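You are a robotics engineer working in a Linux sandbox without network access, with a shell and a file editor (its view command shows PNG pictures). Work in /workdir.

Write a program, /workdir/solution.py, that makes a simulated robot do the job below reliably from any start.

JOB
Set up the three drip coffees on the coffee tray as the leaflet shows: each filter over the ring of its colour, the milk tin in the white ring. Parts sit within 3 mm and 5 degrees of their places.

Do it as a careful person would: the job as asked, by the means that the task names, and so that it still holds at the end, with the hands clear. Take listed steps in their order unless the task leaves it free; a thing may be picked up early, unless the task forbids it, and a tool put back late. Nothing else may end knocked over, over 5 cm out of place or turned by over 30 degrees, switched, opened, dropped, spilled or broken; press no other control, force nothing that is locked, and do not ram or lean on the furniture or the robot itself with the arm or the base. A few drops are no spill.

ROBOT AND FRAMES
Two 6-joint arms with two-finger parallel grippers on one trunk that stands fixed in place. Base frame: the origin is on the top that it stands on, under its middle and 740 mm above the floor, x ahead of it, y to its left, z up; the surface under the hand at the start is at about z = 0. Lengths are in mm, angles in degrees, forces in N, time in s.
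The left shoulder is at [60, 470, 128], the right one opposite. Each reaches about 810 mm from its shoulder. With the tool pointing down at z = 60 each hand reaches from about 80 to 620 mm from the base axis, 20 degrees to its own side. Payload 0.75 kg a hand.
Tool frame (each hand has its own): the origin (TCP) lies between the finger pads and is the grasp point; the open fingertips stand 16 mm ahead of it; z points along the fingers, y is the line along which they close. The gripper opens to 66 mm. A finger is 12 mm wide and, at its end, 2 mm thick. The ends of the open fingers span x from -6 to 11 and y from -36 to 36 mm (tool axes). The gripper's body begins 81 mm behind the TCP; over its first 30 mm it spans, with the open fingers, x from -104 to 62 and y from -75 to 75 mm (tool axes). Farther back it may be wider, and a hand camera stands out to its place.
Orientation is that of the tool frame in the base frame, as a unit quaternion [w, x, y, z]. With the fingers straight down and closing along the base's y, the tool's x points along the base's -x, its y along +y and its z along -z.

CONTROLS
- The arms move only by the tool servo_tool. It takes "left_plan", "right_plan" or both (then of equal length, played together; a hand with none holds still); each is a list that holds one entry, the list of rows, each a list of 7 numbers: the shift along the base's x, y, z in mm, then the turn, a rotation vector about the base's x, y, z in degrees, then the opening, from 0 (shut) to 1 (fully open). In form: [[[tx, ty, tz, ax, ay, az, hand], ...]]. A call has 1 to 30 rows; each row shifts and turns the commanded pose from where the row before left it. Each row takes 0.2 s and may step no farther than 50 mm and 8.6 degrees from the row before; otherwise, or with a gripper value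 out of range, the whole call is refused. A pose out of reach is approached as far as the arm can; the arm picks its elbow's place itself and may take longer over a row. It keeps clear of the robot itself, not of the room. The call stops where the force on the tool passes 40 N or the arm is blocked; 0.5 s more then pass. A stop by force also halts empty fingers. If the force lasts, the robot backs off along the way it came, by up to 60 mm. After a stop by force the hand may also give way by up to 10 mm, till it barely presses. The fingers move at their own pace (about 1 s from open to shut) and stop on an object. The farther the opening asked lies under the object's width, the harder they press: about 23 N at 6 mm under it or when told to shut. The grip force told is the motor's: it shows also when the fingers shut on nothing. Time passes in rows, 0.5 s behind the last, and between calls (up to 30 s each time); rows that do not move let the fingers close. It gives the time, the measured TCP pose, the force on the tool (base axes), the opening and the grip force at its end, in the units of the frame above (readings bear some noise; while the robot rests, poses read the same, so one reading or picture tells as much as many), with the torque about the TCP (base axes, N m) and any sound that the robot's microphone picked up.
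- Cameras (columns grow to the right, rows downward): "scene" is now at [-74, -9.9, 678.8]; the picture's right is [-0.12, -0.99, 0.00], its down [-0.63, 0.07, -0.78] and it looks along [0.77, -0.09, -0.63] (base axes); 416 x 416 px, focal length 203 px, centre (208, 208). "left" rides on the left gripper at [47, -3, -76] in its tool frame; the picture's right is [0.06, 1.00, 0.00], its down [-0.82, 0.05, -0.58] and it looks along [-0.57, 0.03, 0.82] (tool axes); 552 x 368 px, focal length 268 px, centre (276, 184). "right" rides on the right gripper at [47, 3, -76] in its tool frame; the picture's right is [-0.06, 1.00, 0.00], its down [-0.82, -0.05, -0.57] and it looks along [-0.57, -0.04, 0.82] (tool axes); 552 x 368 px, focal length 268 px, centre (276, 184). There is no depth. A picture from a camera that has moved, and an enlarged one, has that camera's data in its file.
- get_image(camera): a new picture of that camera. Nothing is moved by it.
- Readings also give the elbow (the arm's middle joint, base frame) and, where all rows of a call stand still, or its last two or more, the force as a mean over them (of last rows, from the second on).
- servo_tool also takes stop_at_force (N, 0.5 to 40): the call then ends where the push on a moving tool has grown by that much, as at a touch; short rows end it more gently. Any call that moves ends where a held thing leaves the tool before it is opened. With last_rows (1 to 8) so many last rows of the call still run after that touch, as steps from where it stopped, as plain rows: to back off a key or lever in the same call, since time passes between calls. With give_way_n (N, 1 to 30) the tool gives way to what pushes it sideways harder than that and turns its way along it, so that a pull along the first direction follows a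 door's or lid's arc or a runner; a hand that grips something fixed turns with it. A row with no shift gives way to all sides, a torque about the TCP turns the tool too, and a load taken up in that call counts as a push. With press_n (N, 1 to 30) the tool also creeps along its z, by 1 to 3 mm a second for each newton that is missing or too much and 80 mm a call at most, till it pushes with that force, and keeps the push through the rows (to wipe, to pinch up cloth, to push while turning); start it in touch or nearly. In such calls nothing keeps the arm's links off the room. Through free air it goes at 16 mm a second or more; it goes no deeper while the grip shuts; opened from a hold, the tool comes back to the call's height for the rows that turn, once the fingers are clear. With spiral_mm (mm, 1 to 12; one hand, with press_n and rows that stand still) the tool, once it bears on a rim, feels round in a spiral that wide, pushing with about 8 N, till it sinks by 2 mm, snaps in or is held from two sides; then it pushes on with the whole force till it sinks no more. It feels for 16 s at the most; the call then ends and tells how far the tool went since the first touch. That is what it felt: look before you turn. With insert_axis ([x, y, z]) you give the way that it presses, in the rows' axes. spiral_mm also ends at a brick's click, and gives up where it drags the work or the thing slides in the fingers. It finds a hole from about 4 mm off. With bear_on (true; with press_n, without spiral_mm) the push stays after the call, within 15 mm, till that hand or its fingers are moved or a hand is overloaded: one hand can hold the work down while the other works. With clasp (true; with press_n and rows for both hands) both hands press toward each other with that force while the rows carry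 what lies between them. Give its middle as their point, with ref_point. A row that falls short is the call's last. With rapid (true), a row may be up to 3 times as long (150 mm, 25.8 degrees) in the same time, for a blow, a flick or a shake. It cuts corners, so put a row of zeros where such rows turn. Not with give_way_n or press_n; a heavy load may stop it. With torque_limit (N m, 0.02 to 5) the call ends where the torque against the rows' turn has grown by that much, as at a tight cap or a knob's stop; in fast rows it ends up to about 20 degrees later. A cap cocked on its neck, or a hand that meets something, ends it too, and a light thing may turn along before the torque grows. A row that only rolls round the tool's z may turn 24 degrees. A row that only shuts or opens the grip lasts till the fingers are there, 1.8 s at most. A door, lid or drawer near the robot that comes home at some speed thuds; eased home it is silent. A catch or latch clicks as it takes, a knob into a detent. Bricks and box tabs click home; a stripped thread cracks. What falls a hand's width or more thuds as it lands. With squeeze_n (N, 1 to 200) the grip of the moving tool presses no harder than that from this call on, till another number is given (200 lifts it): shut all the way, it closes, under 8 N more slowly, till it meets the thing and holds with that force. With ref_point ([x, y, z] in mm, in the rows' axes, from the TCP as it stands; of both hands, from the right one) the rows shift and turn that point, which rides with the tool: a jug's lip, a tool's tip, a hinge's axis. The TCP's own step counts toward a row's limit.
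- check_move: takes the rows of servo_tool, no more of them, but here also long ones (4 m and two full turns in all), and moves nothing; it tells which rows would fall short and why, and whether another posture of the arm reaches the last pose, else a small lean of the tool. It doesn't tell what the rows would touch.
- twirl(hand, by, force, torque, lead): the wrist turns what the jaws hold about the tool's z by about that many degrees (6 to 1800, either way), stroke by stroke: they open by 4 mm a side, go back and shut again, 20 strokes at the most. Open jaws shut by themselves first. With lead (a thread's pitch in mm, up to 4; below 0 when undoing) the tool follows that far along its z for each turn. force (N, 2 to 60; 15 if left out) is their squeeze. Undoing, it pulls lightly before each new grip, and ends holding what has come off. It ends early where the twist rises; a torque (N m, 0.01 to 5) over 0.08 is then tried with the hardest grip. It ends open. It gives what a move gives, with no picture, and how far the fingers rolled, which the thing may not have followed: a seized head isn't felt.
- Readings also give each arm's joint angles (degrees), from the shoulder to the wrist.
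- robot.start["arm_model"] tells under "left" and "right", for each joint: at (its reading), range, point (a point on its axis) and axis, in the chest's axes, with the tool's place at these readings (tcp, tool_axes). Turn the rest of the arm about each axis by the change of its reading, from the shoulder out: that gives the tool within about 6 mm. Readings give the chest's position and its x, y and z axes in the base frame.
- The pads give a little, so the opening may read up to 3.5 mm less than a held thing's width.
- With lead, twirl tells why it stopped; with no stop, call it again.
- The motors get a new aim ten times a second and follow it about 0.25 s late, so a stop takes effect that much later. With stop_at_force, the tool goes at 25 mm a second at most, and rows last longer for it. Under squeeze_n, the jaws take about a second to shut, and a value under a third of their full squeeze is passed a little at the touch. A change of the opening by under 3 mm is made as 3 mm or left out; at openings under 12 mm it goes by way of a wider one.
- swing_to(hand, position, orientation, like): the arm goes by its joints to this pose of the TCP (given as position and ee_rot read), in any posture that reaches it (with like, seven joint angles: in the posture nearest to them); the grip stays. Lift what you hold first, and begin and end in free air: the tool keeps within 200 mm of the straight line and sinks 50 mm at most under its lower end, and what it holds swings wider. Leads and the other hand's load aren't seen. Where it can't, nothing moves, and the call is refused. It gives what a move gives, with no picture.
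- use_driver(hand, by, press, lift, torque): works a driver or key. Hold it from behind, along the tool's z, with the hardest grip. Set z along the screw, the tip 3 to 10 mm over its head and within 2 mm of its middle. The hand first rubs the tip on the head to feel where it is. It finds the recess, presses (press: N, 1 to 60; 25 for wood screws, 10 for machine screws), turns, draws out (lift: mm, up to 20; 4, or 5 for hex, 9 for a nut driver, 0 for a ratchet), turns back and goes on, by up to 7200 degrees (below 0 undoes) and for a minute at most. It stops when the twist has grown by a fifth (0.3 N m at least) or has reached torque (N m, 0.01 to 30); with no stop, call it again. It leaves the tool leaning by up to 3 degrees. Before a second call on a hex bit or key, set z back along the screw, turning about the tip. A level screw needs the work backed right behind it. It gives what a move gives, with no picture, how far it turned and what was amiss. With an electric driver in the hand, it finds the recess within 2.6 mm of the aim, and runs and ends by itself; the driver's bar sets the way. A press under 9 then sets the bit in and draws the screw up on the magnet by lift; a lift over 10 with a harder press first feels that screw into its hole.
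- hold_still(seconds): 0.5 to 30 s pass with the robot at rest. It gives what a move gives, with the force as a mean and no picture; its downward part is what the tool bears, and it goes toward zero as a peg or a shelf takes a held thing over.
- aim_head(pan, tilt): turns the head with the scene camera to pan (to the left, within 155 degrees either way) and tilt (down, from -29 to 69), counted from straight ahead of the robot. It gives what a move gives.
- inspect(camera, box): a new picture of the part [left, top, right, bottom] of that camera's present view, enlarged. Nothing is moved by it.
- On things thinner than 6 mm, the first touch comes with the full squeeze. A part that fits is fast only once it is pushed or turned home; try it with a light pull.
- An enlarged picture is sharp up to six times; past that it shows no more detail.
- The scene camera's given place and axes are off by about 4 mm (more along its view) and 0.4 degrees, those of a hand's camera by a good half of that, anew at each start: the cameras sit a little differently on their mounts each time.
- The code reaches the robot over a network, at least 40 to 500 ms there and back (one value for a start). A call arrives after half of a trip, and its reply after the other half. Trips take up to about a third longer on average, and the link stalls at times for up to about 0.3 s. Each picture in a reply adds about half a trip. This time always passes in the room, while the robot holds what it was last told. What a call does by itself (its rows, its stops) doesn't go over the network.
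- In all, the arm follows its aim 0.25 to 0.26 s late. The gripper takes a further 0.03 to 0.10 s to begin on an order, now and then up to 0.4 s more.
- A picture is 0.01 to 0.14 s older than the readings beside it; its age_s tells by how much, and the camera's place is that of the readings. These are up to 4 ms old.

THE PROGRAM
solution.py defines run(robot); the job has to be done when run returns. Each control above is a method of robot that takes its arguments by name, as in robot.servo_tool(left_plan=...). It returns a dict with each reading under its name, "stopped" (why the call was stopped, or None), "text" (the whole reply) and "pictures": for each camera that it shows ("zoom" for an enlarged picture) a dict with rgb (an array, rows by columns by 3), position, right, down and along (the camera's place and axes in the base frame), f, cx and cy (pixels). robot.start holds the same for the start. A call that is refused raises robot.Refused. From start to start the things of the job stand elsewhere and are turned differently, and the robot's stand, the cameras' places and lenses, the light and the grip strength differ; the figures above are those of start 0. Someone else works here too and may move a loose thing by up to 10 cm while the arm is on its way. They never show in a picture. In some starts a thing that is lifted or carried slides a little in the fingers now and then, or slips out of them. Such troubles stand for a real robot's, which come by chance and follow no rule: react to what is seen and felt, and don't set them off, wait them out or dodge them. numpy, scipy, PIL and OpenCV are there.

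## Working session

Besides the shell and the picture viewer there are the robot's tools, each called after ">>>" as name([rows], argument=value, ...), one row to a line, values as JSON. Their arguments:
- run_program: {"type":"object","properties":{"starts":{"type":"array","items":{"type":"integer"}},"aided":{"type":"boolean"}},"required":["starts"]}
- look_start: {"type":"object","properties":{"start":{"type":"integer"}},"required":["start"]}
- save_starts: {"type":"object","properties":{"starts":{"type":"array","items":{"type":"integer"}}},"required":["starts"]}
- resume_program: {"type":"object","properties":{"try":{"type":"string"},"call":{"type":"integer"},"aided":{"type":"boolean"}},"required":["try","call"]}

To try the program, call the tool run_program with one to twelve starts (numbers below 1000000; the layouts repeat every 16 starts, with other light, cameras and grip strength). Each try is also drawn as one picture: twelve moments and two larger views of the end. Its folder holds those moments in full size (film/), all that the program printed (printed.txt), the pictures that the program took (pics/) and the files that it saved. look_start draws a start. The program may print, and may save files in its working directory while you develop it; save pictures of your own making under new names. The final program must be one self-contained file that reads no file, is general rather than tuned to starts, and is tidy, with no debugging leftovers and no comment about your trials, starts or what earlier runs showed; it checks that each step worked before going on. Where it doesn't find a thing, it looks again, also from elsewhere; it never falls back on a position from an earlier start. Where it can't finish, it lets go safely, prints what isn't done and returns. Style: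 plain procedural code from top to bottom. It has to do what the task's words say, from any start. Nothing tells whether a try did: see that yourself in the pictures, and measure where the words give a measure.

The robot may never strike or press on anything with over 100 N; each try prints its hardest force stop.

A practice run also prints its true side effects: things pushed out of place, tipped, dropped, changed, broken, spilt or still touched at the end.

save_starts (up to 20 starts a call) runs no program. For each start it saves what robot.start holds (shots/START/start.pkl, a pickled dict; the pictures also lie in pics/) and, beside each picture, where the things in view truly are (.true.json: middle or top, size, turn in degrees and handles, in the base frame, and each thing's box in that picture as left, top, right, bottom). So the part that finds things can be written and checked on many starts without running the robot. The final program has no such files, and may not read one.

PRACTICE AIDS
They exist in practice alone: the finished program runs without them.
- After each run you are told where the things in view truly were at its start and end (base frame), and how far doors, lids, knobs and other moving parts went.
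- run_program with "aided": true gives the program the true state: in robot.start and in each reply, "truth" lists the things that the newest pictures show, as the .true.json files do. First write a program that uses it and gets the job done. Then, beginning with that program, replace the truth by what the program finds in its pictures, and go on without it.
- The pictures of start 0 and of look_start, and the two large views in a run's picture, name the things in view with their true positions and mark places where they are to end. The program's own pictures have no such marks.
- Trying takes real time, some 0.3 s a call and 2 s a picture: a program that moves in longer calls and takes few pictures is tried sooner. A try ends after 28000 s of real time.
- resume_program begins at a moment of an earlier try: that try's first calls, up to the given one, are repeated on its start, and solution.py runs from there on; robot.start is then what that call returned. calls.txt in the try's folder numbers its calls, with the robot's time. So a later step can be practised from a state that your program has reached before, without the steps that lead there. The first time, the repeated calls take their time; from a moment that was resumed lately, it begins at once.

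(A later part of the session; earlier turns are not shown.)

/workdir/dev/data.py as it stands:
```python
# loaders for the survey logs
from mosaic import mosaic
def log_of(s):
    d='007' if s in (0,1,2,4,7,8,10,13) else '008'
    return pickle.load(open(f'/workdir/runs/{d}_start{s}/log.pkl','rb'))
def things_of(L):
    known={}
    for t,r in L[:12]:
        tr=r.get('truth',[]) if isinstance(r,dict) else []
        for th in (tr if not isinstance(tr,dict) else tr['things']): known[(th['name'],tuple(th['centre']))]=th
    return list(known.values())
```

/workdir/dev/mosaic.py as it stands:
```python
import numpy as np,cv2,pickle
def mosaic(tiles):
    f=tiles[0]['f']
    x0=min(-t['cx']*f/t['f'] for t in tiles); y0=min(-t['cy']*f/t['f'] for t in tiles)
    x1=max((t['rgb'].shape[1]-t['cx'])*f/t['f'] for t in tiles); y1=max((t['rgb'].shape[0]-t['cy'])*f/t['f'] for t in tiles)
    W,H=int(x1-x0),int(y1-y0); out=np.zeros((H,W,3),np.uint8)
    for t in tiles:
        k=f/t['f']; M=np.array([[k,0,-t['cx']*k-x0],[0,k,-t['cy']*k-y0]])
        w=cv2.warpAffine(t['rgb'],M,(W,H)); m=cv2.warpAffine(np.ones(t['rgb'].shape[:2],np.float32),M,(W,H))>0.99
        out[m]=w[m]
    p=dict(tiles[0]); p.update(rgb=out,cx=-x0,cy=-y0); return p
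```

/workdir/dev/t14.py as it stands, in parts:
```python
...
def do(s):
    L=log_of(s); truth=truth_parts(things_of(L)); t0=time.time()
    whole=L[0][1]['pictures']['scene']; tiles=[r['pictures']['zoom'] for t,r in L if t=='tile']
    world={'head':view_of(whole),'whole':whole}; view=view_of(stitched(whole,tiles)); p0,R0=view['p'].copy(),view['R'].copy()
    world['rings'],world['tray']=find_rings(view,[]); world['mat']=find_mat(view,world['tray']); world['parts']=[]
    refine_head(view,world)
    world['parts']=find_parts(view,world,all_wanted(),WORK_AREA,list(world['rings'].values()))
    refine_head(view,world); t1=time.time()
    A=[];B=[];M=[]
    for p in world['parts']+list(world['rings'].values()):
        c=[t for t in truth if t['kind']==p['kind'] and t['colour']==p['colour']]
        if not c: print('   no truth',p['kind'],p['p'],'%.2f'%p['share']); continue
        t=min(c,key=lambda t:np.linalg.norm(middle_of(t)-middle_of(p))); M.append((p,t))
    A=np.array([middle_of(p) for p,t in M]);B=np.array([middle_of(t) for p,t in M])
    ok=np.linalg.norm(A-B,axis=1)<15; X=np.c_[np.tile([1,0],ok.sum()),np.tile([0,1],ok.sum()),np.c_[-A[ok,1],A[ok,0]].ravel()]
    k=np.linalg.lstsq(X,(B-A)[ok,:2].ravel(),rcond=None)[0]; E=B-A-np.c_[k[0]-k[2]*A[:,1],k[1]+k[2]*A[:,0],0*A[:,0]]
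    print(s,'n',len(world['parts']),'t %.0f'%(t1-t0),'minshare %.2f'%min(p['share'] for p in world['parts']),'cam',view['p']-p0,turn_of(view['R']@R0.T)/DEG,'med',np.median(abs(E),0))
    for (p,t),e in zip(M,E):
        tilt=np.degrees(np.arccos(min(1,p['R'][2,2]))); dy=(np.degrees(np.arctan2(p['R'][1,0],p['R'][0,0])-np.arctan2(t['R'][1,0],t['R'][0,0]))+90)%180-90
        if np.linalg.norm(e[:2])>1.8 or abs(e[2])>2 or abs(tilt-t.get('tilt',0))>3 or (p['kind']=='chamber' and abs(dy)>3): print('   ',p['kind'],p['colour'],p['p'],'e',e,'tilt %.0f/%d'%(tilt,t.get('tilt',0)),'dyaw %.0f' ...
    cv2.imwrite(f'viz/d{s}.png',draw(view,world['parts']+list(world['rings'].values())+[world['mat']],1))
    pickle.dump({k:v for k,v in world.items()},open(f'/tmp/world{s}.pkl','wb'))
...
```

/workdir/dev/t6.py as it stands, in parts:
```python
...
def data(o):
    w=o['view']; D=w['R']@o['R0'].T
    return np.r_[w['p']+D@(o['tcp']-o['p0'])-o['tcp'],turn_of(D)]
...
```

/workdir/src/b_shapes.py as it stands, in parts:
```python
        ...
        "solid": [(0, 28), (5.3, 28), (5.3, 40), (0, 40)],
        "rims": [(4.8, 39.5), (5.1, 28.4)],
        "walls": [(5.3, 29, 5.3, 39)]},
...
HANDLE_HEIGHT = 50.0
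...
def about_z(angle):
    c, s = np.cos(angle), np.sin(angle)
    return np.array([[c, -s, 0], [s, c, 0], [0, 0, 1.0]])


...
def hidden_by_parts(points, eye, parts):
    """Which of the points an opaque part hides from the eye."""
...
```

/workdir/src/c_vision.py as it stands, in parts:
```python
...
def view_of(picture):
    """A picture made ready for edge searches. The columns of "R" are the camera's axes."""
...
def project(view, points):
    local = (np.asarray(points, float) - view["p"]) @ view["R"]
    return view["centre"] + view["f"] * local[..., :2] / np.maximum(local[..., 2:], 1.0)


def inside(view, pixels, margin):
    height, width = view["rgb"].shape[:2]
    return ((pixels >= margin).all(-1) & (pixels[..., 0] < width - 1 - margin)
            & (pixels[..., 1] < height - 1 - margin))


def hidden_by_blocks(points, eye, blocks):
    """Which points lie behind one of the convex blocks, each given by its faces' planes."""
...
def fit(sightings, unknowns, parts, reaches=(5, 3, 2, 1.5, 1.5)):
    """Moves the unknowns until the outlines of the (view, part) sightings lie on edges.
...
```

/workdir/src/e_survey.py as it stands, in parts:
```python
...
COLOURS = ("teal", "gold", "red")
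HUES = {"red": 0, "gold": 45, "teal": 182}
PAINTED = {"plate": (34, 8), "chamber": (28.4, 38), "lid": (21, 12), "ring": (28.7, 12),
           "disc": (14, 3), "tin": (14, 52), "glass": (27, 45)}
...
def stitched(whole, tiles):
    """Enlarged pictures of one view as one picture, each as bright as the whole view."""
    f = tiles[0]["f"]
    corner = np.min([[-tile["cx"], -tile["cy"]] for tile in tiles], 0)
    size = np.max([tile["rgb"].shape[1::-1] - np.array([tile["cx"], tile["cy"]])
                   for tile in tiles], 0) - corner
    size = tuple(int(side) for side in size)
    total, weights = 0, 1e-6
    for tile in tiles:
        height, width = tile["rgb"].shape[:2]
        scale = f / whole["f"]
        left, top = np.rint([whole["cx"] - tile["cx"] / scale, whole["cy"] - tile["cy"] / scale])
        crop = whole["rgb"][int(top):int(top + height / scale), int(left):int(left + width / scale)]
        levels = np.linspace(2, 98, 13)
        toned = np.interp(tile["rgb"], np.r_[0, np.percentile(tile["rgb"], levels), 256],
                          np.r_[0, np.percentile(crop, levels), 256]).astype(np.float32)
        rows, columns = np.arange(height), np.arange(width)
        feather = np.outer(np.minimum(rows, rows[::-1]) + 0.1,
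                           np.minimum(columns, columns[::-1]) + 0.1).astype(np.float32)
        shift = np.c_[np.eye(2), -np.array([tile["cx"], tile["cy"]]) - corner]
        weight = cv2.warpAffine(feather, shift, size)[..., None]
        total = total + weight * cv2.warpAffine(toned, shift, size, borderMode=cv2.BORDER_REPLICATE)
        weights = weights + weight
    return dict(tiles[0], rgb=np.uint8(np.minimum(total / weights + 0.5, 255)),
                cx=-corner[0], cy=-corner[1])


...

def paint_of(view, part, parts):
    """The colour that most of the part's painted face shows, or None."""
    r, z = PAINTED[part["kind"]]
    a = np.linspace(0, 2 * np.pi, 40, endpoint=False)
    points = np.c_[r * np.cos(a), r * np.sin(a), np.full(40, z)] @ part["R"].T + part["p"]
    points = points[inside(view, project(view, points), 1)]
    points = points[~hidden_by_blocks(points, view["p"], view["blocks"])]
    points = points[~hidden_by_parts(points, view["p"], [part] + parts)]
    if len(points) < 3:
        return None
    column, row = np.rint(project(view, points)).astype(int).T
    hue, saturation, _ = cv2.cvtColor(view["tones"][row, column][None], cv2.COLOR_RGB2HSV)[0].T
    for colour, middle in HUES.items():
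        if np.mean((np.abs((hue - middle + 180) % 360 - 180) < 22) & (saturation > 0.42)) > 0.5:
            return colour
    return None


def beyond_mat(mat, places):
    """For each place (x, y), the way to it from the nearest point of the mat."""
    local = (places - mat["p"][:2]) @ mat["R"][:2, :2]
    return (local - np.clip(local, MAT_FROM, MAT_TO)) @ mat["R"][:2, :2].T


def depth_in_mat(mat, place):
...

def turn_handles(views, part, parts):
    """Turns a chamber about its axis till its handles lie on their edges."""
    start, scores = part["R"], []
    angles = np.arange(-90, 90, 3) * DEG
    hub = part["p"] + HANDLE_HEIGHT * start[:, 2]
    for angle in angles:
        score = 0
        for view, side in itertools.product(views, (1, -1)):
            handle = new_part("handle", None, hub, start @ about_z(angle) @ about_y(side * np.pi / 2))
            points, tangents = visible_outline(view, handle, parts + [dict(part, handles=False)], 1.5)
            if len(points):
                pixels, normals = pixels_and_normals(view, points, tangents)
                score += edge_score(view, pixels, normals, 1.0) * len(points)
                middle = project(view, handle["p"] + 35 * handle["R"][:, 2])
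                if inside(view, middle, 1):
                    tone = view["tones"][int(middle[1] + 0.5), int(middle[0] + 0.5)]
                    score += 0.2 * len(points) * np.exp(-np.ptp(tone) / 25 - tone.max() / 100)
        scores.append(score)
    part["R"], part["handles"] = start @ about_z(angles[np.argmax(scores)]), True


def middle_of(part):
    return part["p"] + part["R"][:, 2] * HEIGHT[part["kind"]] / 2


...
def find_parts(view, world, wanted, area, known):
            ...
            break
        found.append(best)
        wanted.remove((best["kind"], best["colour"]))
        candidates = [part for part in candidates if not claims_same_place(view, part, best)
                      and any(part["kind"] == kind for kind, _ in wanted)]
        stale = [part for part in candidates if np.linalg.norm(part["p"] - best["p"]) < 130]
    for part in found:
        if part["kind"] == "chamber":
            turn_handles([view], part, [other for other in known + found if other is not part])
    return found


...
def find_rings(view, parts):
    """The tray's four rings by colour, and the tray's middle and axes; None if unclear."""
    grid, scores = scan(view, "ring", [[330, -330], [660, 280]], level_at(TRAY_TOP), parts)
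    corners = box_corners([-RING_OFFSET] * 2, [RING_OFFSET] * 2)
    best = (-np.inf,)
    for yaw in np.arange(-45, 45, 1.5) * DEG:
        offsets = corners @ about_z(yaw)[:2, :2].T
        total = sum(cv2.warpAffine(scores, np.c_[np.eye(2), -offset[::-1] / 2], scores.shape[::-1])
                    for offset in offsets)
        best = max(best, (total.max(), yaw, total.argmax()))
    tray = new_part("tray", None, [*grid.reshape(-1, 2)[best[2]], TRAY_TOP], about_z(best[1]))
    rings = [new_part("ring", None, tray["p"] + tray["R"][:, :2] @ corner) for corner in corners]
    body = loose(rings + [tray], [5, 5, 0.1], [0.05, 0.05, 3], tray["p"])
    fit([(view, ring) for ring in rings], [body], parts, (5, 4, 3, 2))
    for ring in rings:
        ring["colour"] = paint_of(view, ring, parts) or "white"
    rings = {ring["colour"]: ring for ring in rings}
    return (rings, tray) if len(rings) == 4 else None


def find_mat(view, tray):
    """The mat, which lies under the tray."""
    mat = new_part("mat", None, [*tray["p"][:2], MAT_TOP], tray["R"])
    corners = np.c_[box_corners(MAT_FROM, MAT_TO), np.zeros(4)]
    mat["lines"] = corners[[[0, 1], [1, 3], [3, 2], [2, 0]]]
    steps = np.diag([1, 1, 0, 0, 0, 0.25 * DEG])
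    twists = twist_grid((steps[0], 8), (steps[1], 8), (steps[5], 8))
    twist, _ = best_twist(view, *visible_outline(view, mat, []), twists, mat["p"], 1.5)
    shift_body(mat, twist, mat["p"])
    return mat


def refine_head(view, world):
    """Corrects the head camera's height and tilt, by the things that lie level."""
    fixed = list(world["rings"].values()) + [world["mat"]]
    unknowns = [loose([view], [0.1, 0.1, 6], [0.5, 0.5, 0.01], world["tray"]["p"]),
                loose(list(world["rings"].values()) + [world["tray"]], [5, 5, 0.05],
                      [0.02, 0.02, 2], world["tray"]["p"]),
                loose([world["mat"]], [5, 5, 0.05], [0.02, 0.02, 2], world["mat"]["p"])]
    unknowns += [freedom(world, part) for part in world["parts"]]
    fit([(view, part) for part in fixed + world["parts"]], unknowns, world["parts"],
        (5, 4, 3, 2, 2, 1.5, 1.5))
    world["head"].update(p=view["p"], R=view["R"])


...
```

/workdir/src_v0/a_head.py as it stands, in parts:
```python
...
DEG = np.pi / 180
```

View /workdir/viz/a.png

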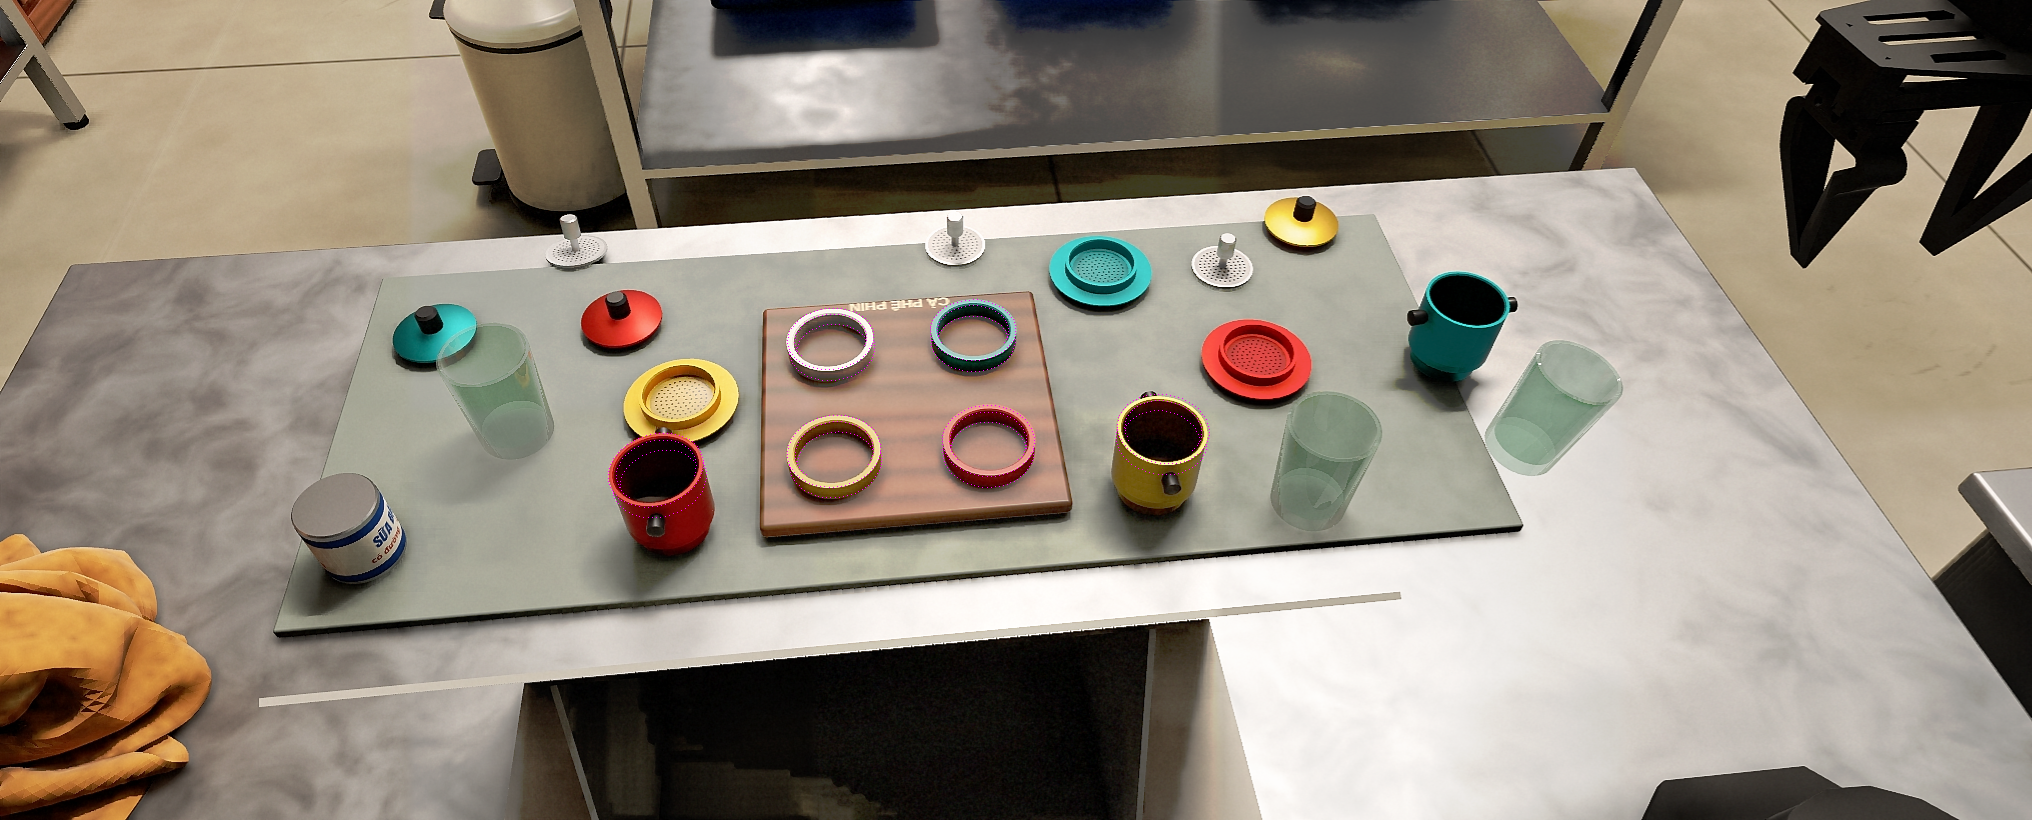

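```bash
cd /workdir; sed -i 's/"ring": (28.7, 12)/"ring": (31.2, 7)/; s/np.linspace(2, 98, 13)/np.linspace(5, 95, 5)/' src/e_survey.py
export OMP_NUM_THREADS=1 OPENBLAS_NUM_THREADS=1; (python3 dev/t14.py 'range(8)' > /tmp/a.txt 2>&1 & python3 dev/t14.py 'range(8,16)' > /tmp/b.txt 2>&1; wait); cat /tmp/a.txt /tmp/b.txt
```

```text
Traceback (most recent call last):
  File "/workdir/dev/t14.py", line 25, in <module>
    for s in (eval(sys.argv[1]) if len(sys.argv)>1 else range(16)): do(s)
                                                                    ~~^^^
  File "/workdir/dev/t14.py", line 7, in do
    world['rings'],world['tray']=find_rings(view,[]); world['mat']=find_mat(view,world['tray']); world['parts']=[]
    ^^^^^^^^^^^^^^^^^^^^^^^^^^^^
TypeError: cannot unpack non-iterable NoneType object
Traceback (most recent call last):
  File "/workdir/dev/t14.py", line 25, in <module>
    for s in (eval(sys.argv[1]) if len(sys.argv)>1 else range(16)): do(s)
                                                                    ~~^^^
  File "/workdir/dev/t14.py", line 7, in do
    world['rings'],world['tray']=find_rings(view,[]); world['mat']=find_mat(view,world['tray']); world['parts']=[]
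    ^^^^^^^^^^^^^^^^^^^^^^^^^^^^
TypeError: cannot unpack non-iterable NoneType object
```

```bash
cd /workdir; cat > /tmp/x.py <<'E'
exec(open('dev/lib.py').read()); exec(open('dev/data.py').read())
for s in (0,8,5,11):
  L=log_of(s);whole=L[0][1]['pictures']['scene']; tiles=[r['pictures']['zoom'] for t,r in L if t=='tile']
  view=view_of(stitched(whole,tiles))
  old=paint_of
  def spy(view,part,parts):
    r, z = PAINTED[part["kind"]]
    a = np.linspace(0, 2 * np.pi, 40, endpoint=False)
    points = np.c_[r * np.cos(a), r * np.sin(a), np.full(40, z)] @ part["R"].T + part["p"]
    points = points[~hidden_by_parts(points, view["p"], [part] + parts)]
    column, row = np.rint(project(view, points)).astype(int).T
    print(part['p'],len(points),np.percentile(cv2.cvtColor(view["tones"][row, column][None], cv2.COLOR_RGB2HSV)[0],[25,50,75],axis=0).T.ravel())
    return old(view,part,parts)
  paint_of=spy; find_rings(view,[]); paint_of=old
E
python3 /tmp/x.py
```

```text
[437.66 -63.71  22.  ] 22 [  1.8    2.92   7.62   0.41   0.92   0.95  99.86 104.26 157.79]
[437.94  40.29  21.99] 22 [ 34.57  37.89  39.8    0.7    0.89   0.91 107.64 113.02 123.71]
[541.66 -63.99  22.18] 22 [133.19 155.3  157.45   0.26   0.51   0.74  25.15  28.82  79.92]
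[541.94  40.01  22.16] 22 [ 24.71  26.84  27.72   0.33   0.42   0.48  82.51  99.89 138.15]
[424.99 -74.16  22.03] 21 [ 2.75  5.66  9.9   0.73  0.86  0.89 51.03 57.49 69.95]
[424.38  29.84  22.02] 22 [30.67 33.26 36.15  0.67  0.78  0.89 65.88 71.78 77.18]
[528.98 -73.56  22.17] 22 [141.61 152.89 163.38   0.29   0.57   0.72  12.19  19.    55.05]
[528.38  30.44  22.16] 22 [22.8  27.46 29.49  0.25  0.34  0.39 59.49 71.52 93.69]
[432.67 -70.87  22.  ] 21 [  1.92   2.59   4.26   0.58   0.9    0.93 121.78 138.81 157.88]
[432.59  33.13  21.98] 22 [ 31.27  33.12  36.78   0.45   0.87   0.88 142.58 152.11 171.78]
[536.67 -70.79  22.11] 22 [162.33 166.89 169.27   0.13   0.47   0.58  45.47  58.19 115.94]
[536.59  33.21  22.09] 22 [ 22.15  25.33  28.3    0.14   0.22   0.32 127.47 142.78 193.7 ]
[439.84 -74.13  21.99] 22 [  1.92   3.08   6.98   0.47   0.9    0.92  99.02 104.19 122.32]
[441.19  29.86  22.01] 22 [ 37.84  43.26  43.76   0.6    0.87   0.88 104.14 112.67 124.64]
[543.83 -75.49  22.11] 22 [134.45 157.43 161.78   0.2    0.57   0.71  27.74  40.36  82.31]
[545.19  28.5   22.13] 22 [ 26.24  28.72  32.07   0.2    0.29   0.37  93.48 112.72 136.68]
```

```bash
cd /workdir; python3 - <<'E'
p='src/e_survey.py'; s=open(p).read()
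s=s.replace('"ring": (31.2, 7)','"ring": (28.7, 12)')
s=s.replace('''def paint_of(view, part, parts):
    """The colour that most of the part's painted face shows, or None."""''','''def tints_of(view, part, parts):
    """How strongly the part's painted face shows each of the colours."""''')
a=s.index("    if len(points) < 3:\n        return None"); b=s.index("def beyond_mat")
s=s[:a]+'''    if len(points) < 3:
        return dict.fromkeys(HUES, 0)
    column, row = np.rint(project(view, points)).astype(int).T
    hue, saturation, _ = cv2.cvtColor(view["tones"][row, column][None], cv2.COLOR_RGB2HSV)[0].T
    return {colour: np.median(saturation * np.exp(-(((hue - middle + 180) % 360 - 180) / 30) ** 2))
            for colour, middle in HUES.items()}


def paint_of(view, part, parts):
    """The part's colour, or None if it is grey or clear."""
    tints = tints_of(view, part, parts)
    colour = max(tints, key=tints.get)
    return colour if tints[colour] > 0.3 else None


'''+s[b:]
a=s.index("    fit([(view, ring) for ring in rings]"); b=s.index("def find_mat")
s=s[:a]+'''    support = fit([(view, ring) for ring in rings], [body], parts, (5, 4, 3, 2))
    if np.mean([share for share, _ in support]) < 0.35:
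        return None
    tints = [tints_of(view, ring, parts) for ring in rings]
    colours = max(itertools.permutations(COLOURS + ("white",)),
                  key=lambda order: sum(tint.get(colour, 0) for tint, colour in zip(tints, order)))
    for ring, colour in zip(rings, colours):
        ring["colour"] = colour
    return dict(zip(colours, rings)), tray


'''+s[b:]
open(p,'w').write(s)
E
export OMP_NUM_THREADS=1 OPENBLAS_NUM_THREADS=1; (python3 dev/t14.py 'range(8)' > /tmp/a.txt 2>&1 & python3 dev/t14.py 'range(8,16)' > /tmp/b.txt 2>&1; wait); cat /tmp/a.txt /tmp/b.txt
```

```text
   no truth tin [397.72 342.69   8.  ] 0.83
0 n 16 t 9 minshare 0.72 cam [ 2.02  5.75 -5.01] [-0.51  0.18 -0.  ] med [0.11 0.12 0.12]
    chamber red [398.33 147.03   8.1 ] e [ 0.23 -0.14 -0.1 ] tilt 0/0 dyaw -71 0.96
    chamber teal [ 496.42 -408.98    8.24] e [ 0.27  0.09 -0.24] tilt 0/0 dyaw -41 0.95
   no truth tin [412.02 150.21   7.98] 0.74
1 n 16 t 7 minshare 0.63 cam [ 0.1  -0.07  0.08] [ 0.01  0.01 -0.  ] med [0.18 0.12 0.04]
    chamber gold [ 401.1  -296.29    7.99] e [ 0.07 -0.01  0.01] tilt 0/0 dyaw 66 0.97
    chamber red [397.03  41.57   7.96] e [-0.07  0.14  0.04] tilt 0/0 dyaw -85 0.92
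    chamber teal [ 502.1  -472.05    7.98] e [ 0.16 -0.19  0.02] tilt 0/0 dyaw 51 0.82
   no truth tin [667.86 255.24   5.07] 0.84
2 n 16 t 9 minshare 0.58 cam [ 0.63  3.25 -8.53] [-0.29  0.06 -0.  ] med [0.25 0.19 0.1 ]
    chamber red [386.68 131.5    8.02] e [-0.13 -0.43 -0.02] tilt 0/0 dyaw -78 0.95
    chamber teal [ 509.53 -433.35    2.89] e [-1.22  1.46  1.93] tilt 13/13 dyaw 0 0.83
   no truth tin [334.44 342.28   8.84] 0.88
3 n 16 t 7 minshare 0.73 cam [-0.46 -1.57 -5.29] [ 0.14 -0.04  0.  ] med [0.06 0.12 0.07]
    lid gold [ 637.78 -426.06    7.1 ] e [ 1.58 -1.24 -1.09] tilt 15/17 dyaw 65 0.95
    chamber red [625.82 145.98   8.05] e [-0.05 -0.1  -0.05] tilt 0/0 dyaw -27 0.95
   no truth tin [366.36 308.49   8.02] 0.76
4 n 16 t 10 minshare 0.64 cam [3.95 1.32 8.15] [-0.12  0.35  0.  ] med [1.29 0.32 0.14]
    disc None [ 599.85 -322.28    7.99] e [ 1.81 -0.93  0.01] tilt 0/0 dyaw -90 0.96
    lid red [649.4  108.81   7.72] e [2.35 0.93 0.78] tilt 1/0 dyaw -31 0.95
    chamber red [392.91  92.54   7.97] e [-1.88 -0.05  0.03] tilt 0/0 dyaw -78 0.89
    lid gold [ 637.15 -477.38    5.15] e [ 2.57 -1.55 -0.28] tilt 13/13 dyaw 9 0.83
    plate teal [ 656.5  -197.7     6.31] e [ 2.21 -0.38  0.66] tilt 19/19 dyaw 26 0.78
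    disc None [657.83 224.1    6.87] e [ 3.43  1.83 -0.18] tilt 17/17 dyaw 15 0.70
    glass None [342.25 195.83   7.92] e [-2.39 -0.37  0.08] tilt 0/0 dyaw -60 0.69
   no truth tin [413.82 246.8    7.96] 0.61
5 n 16 t 8 minshare 0.55 cam [ 0.79  1.2  -1.45] [-0.11  0.07  0.  ] med [0.2  0.12 0.04]
    chamber red [397.46 140.17   7.96] e [-0.34 -0.34  0.04] tilt 0/0 dyaw -73 0.88
   no truth tin [338.74 350.58   8.2 ] 0.81
6 n 16 t 8 minshare 0.71 cam [-1.19 -0.25 -3.82] [ 0.02 -0.11 -0.  ] med [0.08 0.11 0.08]
    chamber red [381.42 195.01   8.06] e [ 0.08 -0.18 -0.06] tilt 0/0 dyaw 47 0.93
   no truth tin [385.22 327.06   8.02] 0.76
7 n 16 t 8 minshare 0.65 cam [1.77 2.91 3.45] [-0.26  0.16 -0.  ] med [0.2  0.09 0.17]
   no truth tin [310.44 354.03   6.34] 0.90
8 n 16 t 9 minshare 0.70 cam [-2.7  -2.22 -8.31] [ 0.2  -0.24  0.  ] med [0.15 0.14 0.12]
    chamber red [385.58 136.68   8.1 ] e [ 0.18 -0.16 -0.1 ] tilt 0/0 dyaw -72 0.95
    chamber teal [ 483.94 -451.84    0.01] e [-0.07 -0.14 -0.01] tilt 0/0 dyaw -36 0.93
   no truth tin [363.51 305.75   8.  ] 0.81
9 n 16 t 7 minshare 0.74 cam [ 3.84  3.28 -3.65] [-0.29  0.34 -0.  ] med [0.07 0.12 0.11]
    chamber red [402.61 205.55   8.02] e [-0.06 -0.25 -0.02] tilt 0/0 dyaw 64 0.92
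    chamber teal [ 493.36 -410.71    8.67] e [ 0.53 -0.1  -0.67] tilt 0/0 dyaw 43 0.86
   no truth tin [597.57 280.65   7.99] 0.82
10 n 15 t 8 minshare 0.72 cam [-1.44  0.93 -7.57] [-0.08 -0.13 -0.  ] med [0.08 0.13 0.11]
    chamber red [394.28  90.71   8.02] e [ 0.06  0.26 -0.02] tilt 0/0 dyaw -78 0.95
    disc None [ 665.69 -151.07    6.19] e [ 1.84 -0.22  0.22] tilt 13/16 dyaw 65 0.86
   no truth tin [378.93 344.51   8.02] 0.75
11 n 16 t 8 minshare 0.68 cam [ 0.32  1.9  -2.18] [-0.17  0.03  0.  ] med [0.27 0.2  0.03]
    chamber red [407.07 137.26   7.97] e [-0.16 -0.5   0.03] tilt 0/0 dyaw -75 0.89
    chamber teal [ 516.24 -410.51    7.97] e [-0.26 -0.13  0.03] tilt 0/0 dyaw 66 0.85
   no truth tin [583.83 350.59   8.  ] 0.74
12 n 16 t 10 minshare 0.71 cam [ 0.12  1.24 -1.81] [-0.11  0.01 -0.  ] med [0.09 0.06 0.06]
    chamber red [394.01 153.55   8.1 ] e [ 0.   -0.08 -0.1 ] tilt 0/0 dyaw -89 0.97
   no truth tin [335.56 244.44   8.01] 0.75
13 n 16 t 9 minshare 0.68 cam [ 3.35 -0.11 -1.28] [ 0.01  0.3  -0.  ] med [0.2 0.2 0.1]
   no truth tin [370.18 349.67   8.01] 0.84
14 n 16 t 8 minshare 0.68 cam [ 1.47 -1.3  -4.97] [0.12 0.13 0.  ] med [0.53 0.43 0.14]
    chamber red [405.82 132.3    8.07] e [ 0.47 -0.03 -0.07] tilt 0/0 dyaw -75 0.96
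    chamber teal [ 510.47 -450.77    2.18] e [ 1.91 -1.14 -2.18] tilt 0/0 dyaw -0 0.89
   no truth tin [322.3  330.25   6.57] 0.78
15 n 16 t 8 minshare 0.66 cam [-2.29 -1.16  0.93] [ 0.1  -0.21  0.  ] med [0.26 0.11 0.07]
    chamber red [385.   141.16   8.07] e [-0.26 -0.3  -0.07] tilt 0/0 dyaw -71 0.96
```

```bash
cd /workdir; python3 - <<'E'
import cv2,numpy as np
a=cv2.imread('viz/d10.png')[180:640,250:1400]; b=cv2.imread('viz/d9.png')[180:640,250:1400]
cv2.imwrite('viz/a.png',cv2.resize(np.vstack([a,b]),None,fx=1.4,fy=1.4))
E
```

```text
(no output)
```

View /workdir/viz/a.png

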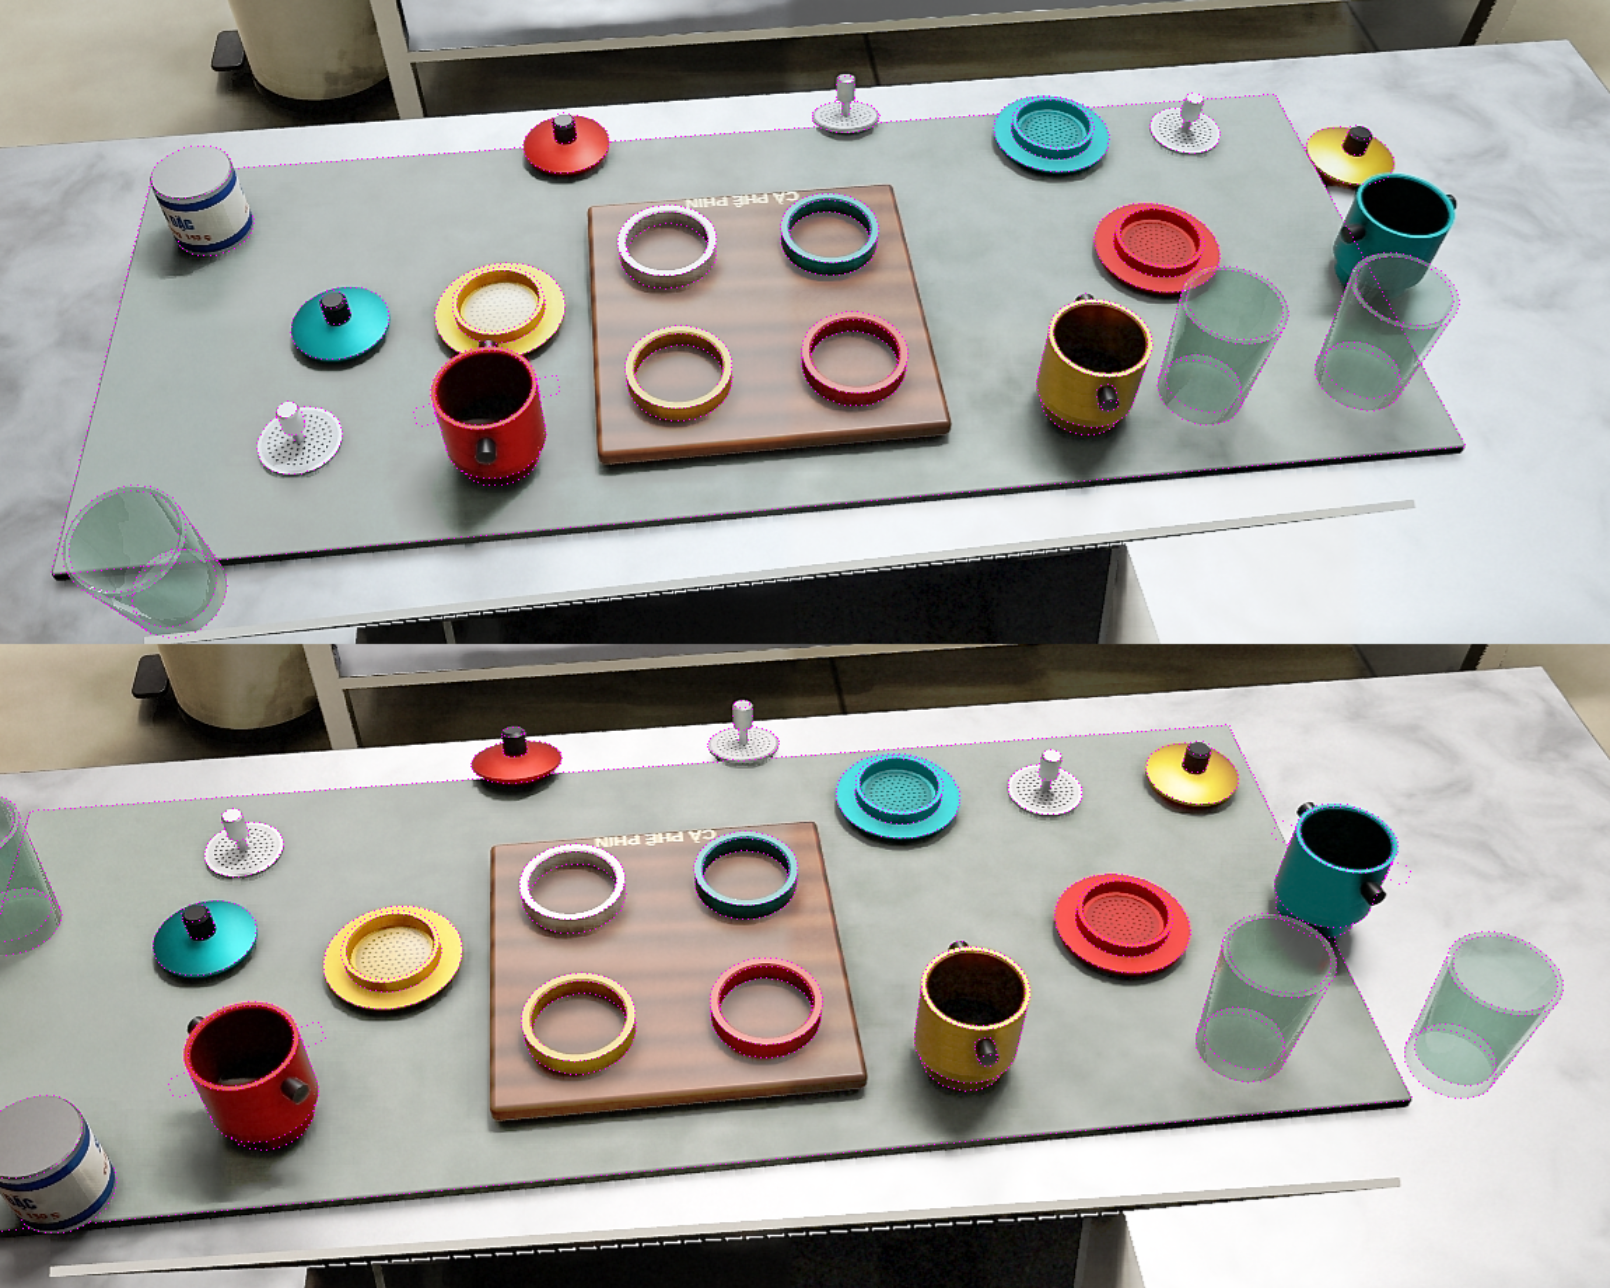

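```bash
cd /workdir; python3 - <<'E'
p='src/e_survey.py'; s=open(p).read()
a=s.index("def turn_handles"); b=s.index("def middle_of")
s=s[:a]+'''def turn_handles(view, part, parts):
    """Turns a chamber about its axis till its black handles lie where the picture shows them."""
    part["handles"] = False
    angles = np.arange(0, 180, 2) * DEG
    knob = np.array([[side * out, across, HANDLE_HEIGHT + up] for side in (1, -1)
                     for out in (31, 35, 39) for across, up in ((0, 5), (4, 2), (-4, 2), (0, -2))])
    points = np.vstack([knob @ (part["R"] @ about_z(angle)).T + part["p"] for angle in angles])
    pixels = project(view, points)
    seen = (inside(view, pixels, 1) & ~hidden_by_parts(points, view["p"], [part] + parts)
            & ~hidden_by_blocks(points, view["p"], view["blocks"]))
    if seen.mean() < 0.3:
        return
    column, row = np.rint(pixels[seen]).astype(int).T
    tones = view["tones"][row, column]
    light = np.percentile(tones.max(1), 70)
    black = np.exp(-(np.ptp(tones, axis=1) / (0.12 * light)) ** 2 - (tones.max(1) / (0.6 * light)) ** 2)
    votes = np.zeros(len(points))
    votes[seen] = black - 0.15
    votes = votes.reshape(len(angles), -1).sum(1)
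    votes = sum(np.roll(votes, shift) for shift in range(-3, 4))
    part["R"], part["handles"] = part["R"] @ about_z(angles[votes.argmax()]), True


'''+s[b:]
s=s.replace("turn_handles([view], part,","turn_handles(view, part,")
s=s.replace('"chamber": (28.4, 38)','"chamber": (28.4, 52)')
s=s.replace('''    return {colour: np.median(saturation * np.exp(-(((hue - middle + 180) % 360 - 180) / 30) ** 2))
            for colour, middle in HUES.items()}''','''    apart = {colour: (hue - middle + 180) % 360 - 180 for colour, middle in HUES.items()}
    return {colour: np.percentile(saturation * np.exp(-(apart[colour] / 30) ** 2), 60)
            for colour in HUES}''')
s=s.replace('''def refine_head(view, world):
    """Corrects the head camera's height and tilt, by the things that lie level."""
    fixed = list(world["rings"].values()) + [world["mat"]]''','''def refine_head(view, world, with_mat):
    """Corrects the head camera's height and tilt, by the things that lie level."""
    fixed = list(world["rings"].values()) + [world["mat"]] * with_mat''')
open(p,'w').write(s)
p='dev/t14.py'; s=open(p).read()
s=s.replace('''    refine_head(view,world)
    world['parts']=find''','''    refine_head(view,world,False); world['mat']=find_mat(view,world['tray'])
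    world['parts']=find''').replace("    refine_head(view,world); t1","    refine_head(view,world,False); world['mat']=find_mat(view,world['tray']); refine_head(view,world,True); t1").replace("print('   no truth',p['kind'],p['p'],'%.2f'%p['share']); ","")
open(p,'w').write(s)
E
sed -i 's/"rims": \[(4.8, 39.5), (5.1, 28.4)\]/"rims": [(4.8, 39.5)]/' src/b_shapes.py
export OMP_NUM_THREADS=1 OPENBLAS_NUM_THREADS=1; (python3 dev/t14.py 'range(8)' > /tmp/a.txt 2>&1 & python3 dev/t14.py 'range(8,16)' > /tmp/b.txt 2>&1; wait); cat /tmp/a.txt /tmp/b.txt
```

```text
0 n 16 t 7 minshare 0.72 cam [ 2.11  5.78 -4.93] [-0.52  0.19  0.  ] med [0.11 0.11 0.16]
1 n 15 t 8 minshare 0.64 cam [ 0.09 -0.12  0.1 ] [ 0.01  0.01 -0.  ] med [0.25 0.14 0.03]
2 n 16 t 9 minshare 0.58 cam [ 0.67  3.39 -8.5 ] [-0.3   0.06  0.  ] med [0.19 0.14 0.11]
    chamber teal [ 509.44 -433.27    3.08] e [-1.26  1.43  1.74] tilt 13/13 dyaw 1 0.83
3 n 16 t 9 minshare 0.73 cam [-0.36 -1.49 -5.21] [ 0.13 -0.03  0.  ] med [0.05 0.12 0.12]
4 n 16 t 8 minshare 0.65 cam [-3.16  0.91  2.77] [-0.08 -0.28  0.  ] med [0.13 0.07 0.12]
5 n 16 t 9 minshare 0.55 cam [ 0.81  1.15 -1.42] [-0.1   0.07 -0.  ] med [0.21 0.14 0.04]
6 n 16 t 11 minshare 0.71 cam [-1.12 -0.21 -3.77] [ 0.02 -0.1  -0.  ] med [0.09 0.09 0.09]
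7 n 16 t 10 minshare 0.65 cam [1.82 2.9  3.5 ] [-0.26  0.16  0.  ] med [0.22 0.09 0.1 ]
8 n 16 t 7 minshare 0.70 cam [-2.63 -2.18 -8.24] [ 0.2  -0.24 -0.  ] med [0.15 0.14 0.13]
9 n 16 t 9 minshare 0.74 cam [ 3.82  3.22 -3.67] [-0.29  0.34 -0.  ] med [0.16 0.1  0.11]
10 n 16 t 9 minshare 0.73 cam [-0.55  1.09 -5.93] [-0.1  -0.05  0.  ] med [0.13 0.17 0.13]
11 n 16 t 9 minshare 0.68 cam [ 0.36  1.91 -2.14] [-0.17  0.03 -0.  ] med [0.27 0.2  0.04]
12 n 16 t 9 minshare 0.71 cam [ 0.2   1.3  -1.75] [-0.12  0.02  0.  ] med [0.18 0.08 0.07]
    lid teal [672.23 232.09   6.45] e [ 1.99  0.49 -0.59] tilt 13/15 dyaw 76 0.90
13 n 16 t 9 minshare 0.68 cam [ 3.36 -0.19 -1.27] [ 0.02  0.3  -0.  ] med [0.2  0.19 0.15]
    plate gold [670.39 -35.52   4.83] e [-1.86  0.09  2.06] tilt 17/18 dyaw -21 0.85
14 n 16 t 10 minshare 0.71 cam [ 1.49 -1.35 -4.96] [ 0.12  0.13 -0.  ] med [0.53 0.32 0.13]
15 n 16 t 10 minshare 0.68 cam [-2.28 -1.09  0.91] [ 0.1 -0.2 -0. ] med [0.38 0.12 0.11]
    lid red [655.21  62.37   5.94] e [ 2.23  0.41 -0.11] tilt 12/16 dyaw -18 0.98
```

```bash
cd /workdir; python3 - <<'E'
import cv2,numpy as np
a=cv2.imread('viz/d1.png')[200:640,350:1400]
cv2.imwrite('viz/a.png',cv2.resize(a,None,fx=1.4,fy=1.4))
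E
```

```text
(no output)
```

View /workdir/viz/a.png

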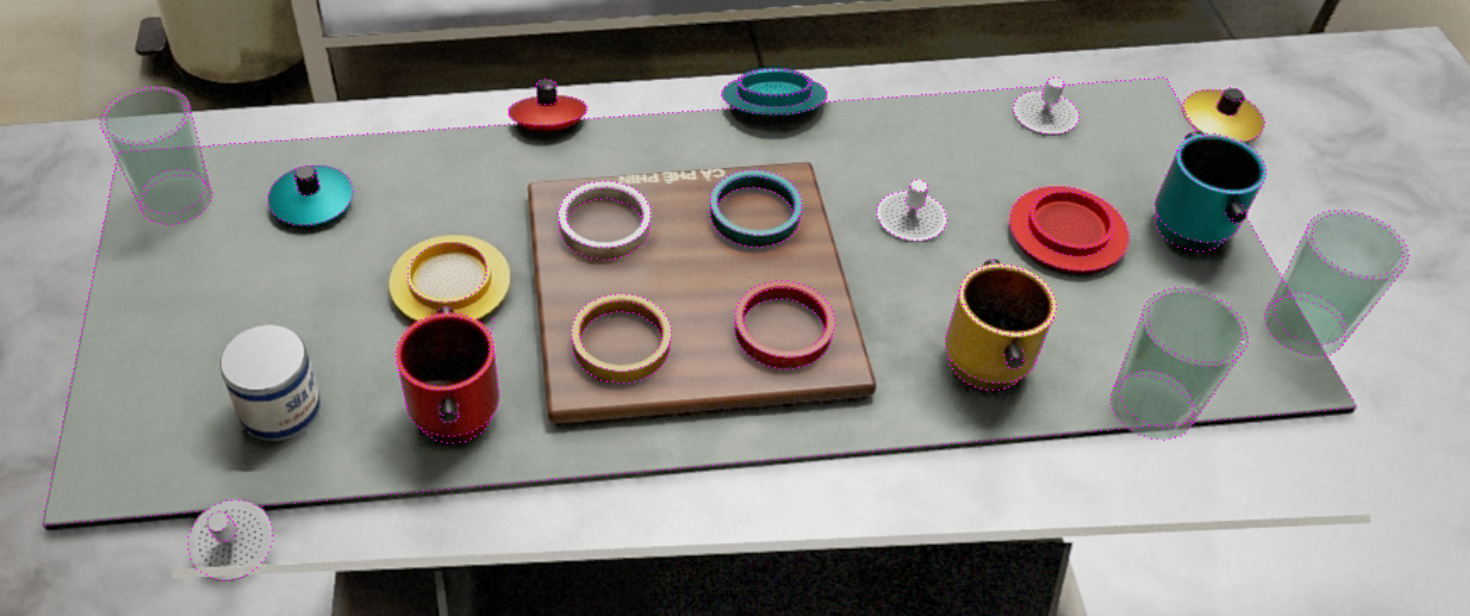

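```bash
cd /workdir; cat > /tmp/x.py <<'E'
exec(open('dev/lib.py').read()); exec(open('dev/data.py').read())
zs=np.arange(-4,58,.5); rs=np.arange(20,29,.25); A=[];B=[];C=[]
for s in (0,4,5,7,9,10,11,12,13,14):
    L=log_of(s); W=pickle.load(open(f'/tmp/world{s}.pkl','rb'))
    view=dict(view_of(stitched(W['whole'],[r['pictures']['zoom'] for t,r in L if t=='tile'])),p=W['head']['p'],R=W['head']['R'])
    t=[p for p in W['parts'] if p['kind']=='tin'][0]; d=view['p']-t['p']; a0=np.arctan2(d[1],d[0])
    def samp(P): return cv2.remap(view['tones'],np.float32(project(view,P+t['p'])),None,cv2.INTER_LINEAR)
    a=a0+np.linspace(-.9,.9,30); P=np.stack(np.broadcast_arrays(24.8*np.cos(a)[None],24.8*np.sin(a)[None],zs[:,None]),-1); A.append(np.linalg.norm(np.gradient(samp(P),axis=0),axis=2).mean(1))
    a=a0+np.r_[np.linspace(1.3,1.8,10),-np.linspace(1.3,1.8,10)]; P=np.stack(np.broadcast_arrays(rs[:,None]*np.cos(a),rs[:,None]*np.sin(a),51.7),-1); B.append(np.linalg.norm(np.gradient(samp(P),axis=0),axis=2).mean(1))
    a=a0+np.pi+np.linspace(-.5,.5,20); P=np.stack(np.broadcast_arrays(rs[:,None]*np.cos(a),rs[:,None]*np.sin(a),51.7),-1); C.append(np.linalg.norm(np.gradient(samp(P),axis=0),axis=2).mean(1))
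for x,Y in ((zs,A),(rs,B),(rs,C)):
    y=np.mean(Y,0); i=[k for k in range(1,len(y)-1) if y[k]>y[k-1] and y[k]>=y[k+1]]; print([(float(x[k]),round(float(y[k]),1)) for k in i])
E
python3 /tmp/x.py; grep -h -A12 'milk tin' shots/3/pics/*scene*.true.json | tr -d ' \n' | head -c 1500 | grep -o 'smallmilktin.\{0,200\}'
```

```text
[(-3.5, 6.8), (1.0, 11.6), (4.0, 19.7), (11.0, 31.2), (15.5, 6.1), (19.5, 7.3), (25.0, 8.4), (28.5, 4.4), (31.5, 4.0), (34.0, 7.0), (41.0, 37.0), (48.0, 24.6), (51.5, 17.5), (53.5, 21.4)]
[(24.0, 12.3), (25.0, 15.9)]
[(20.75, 0.3), (24.75, 6.1), (27.5, 0.5), (28.25, 0.5)]
```

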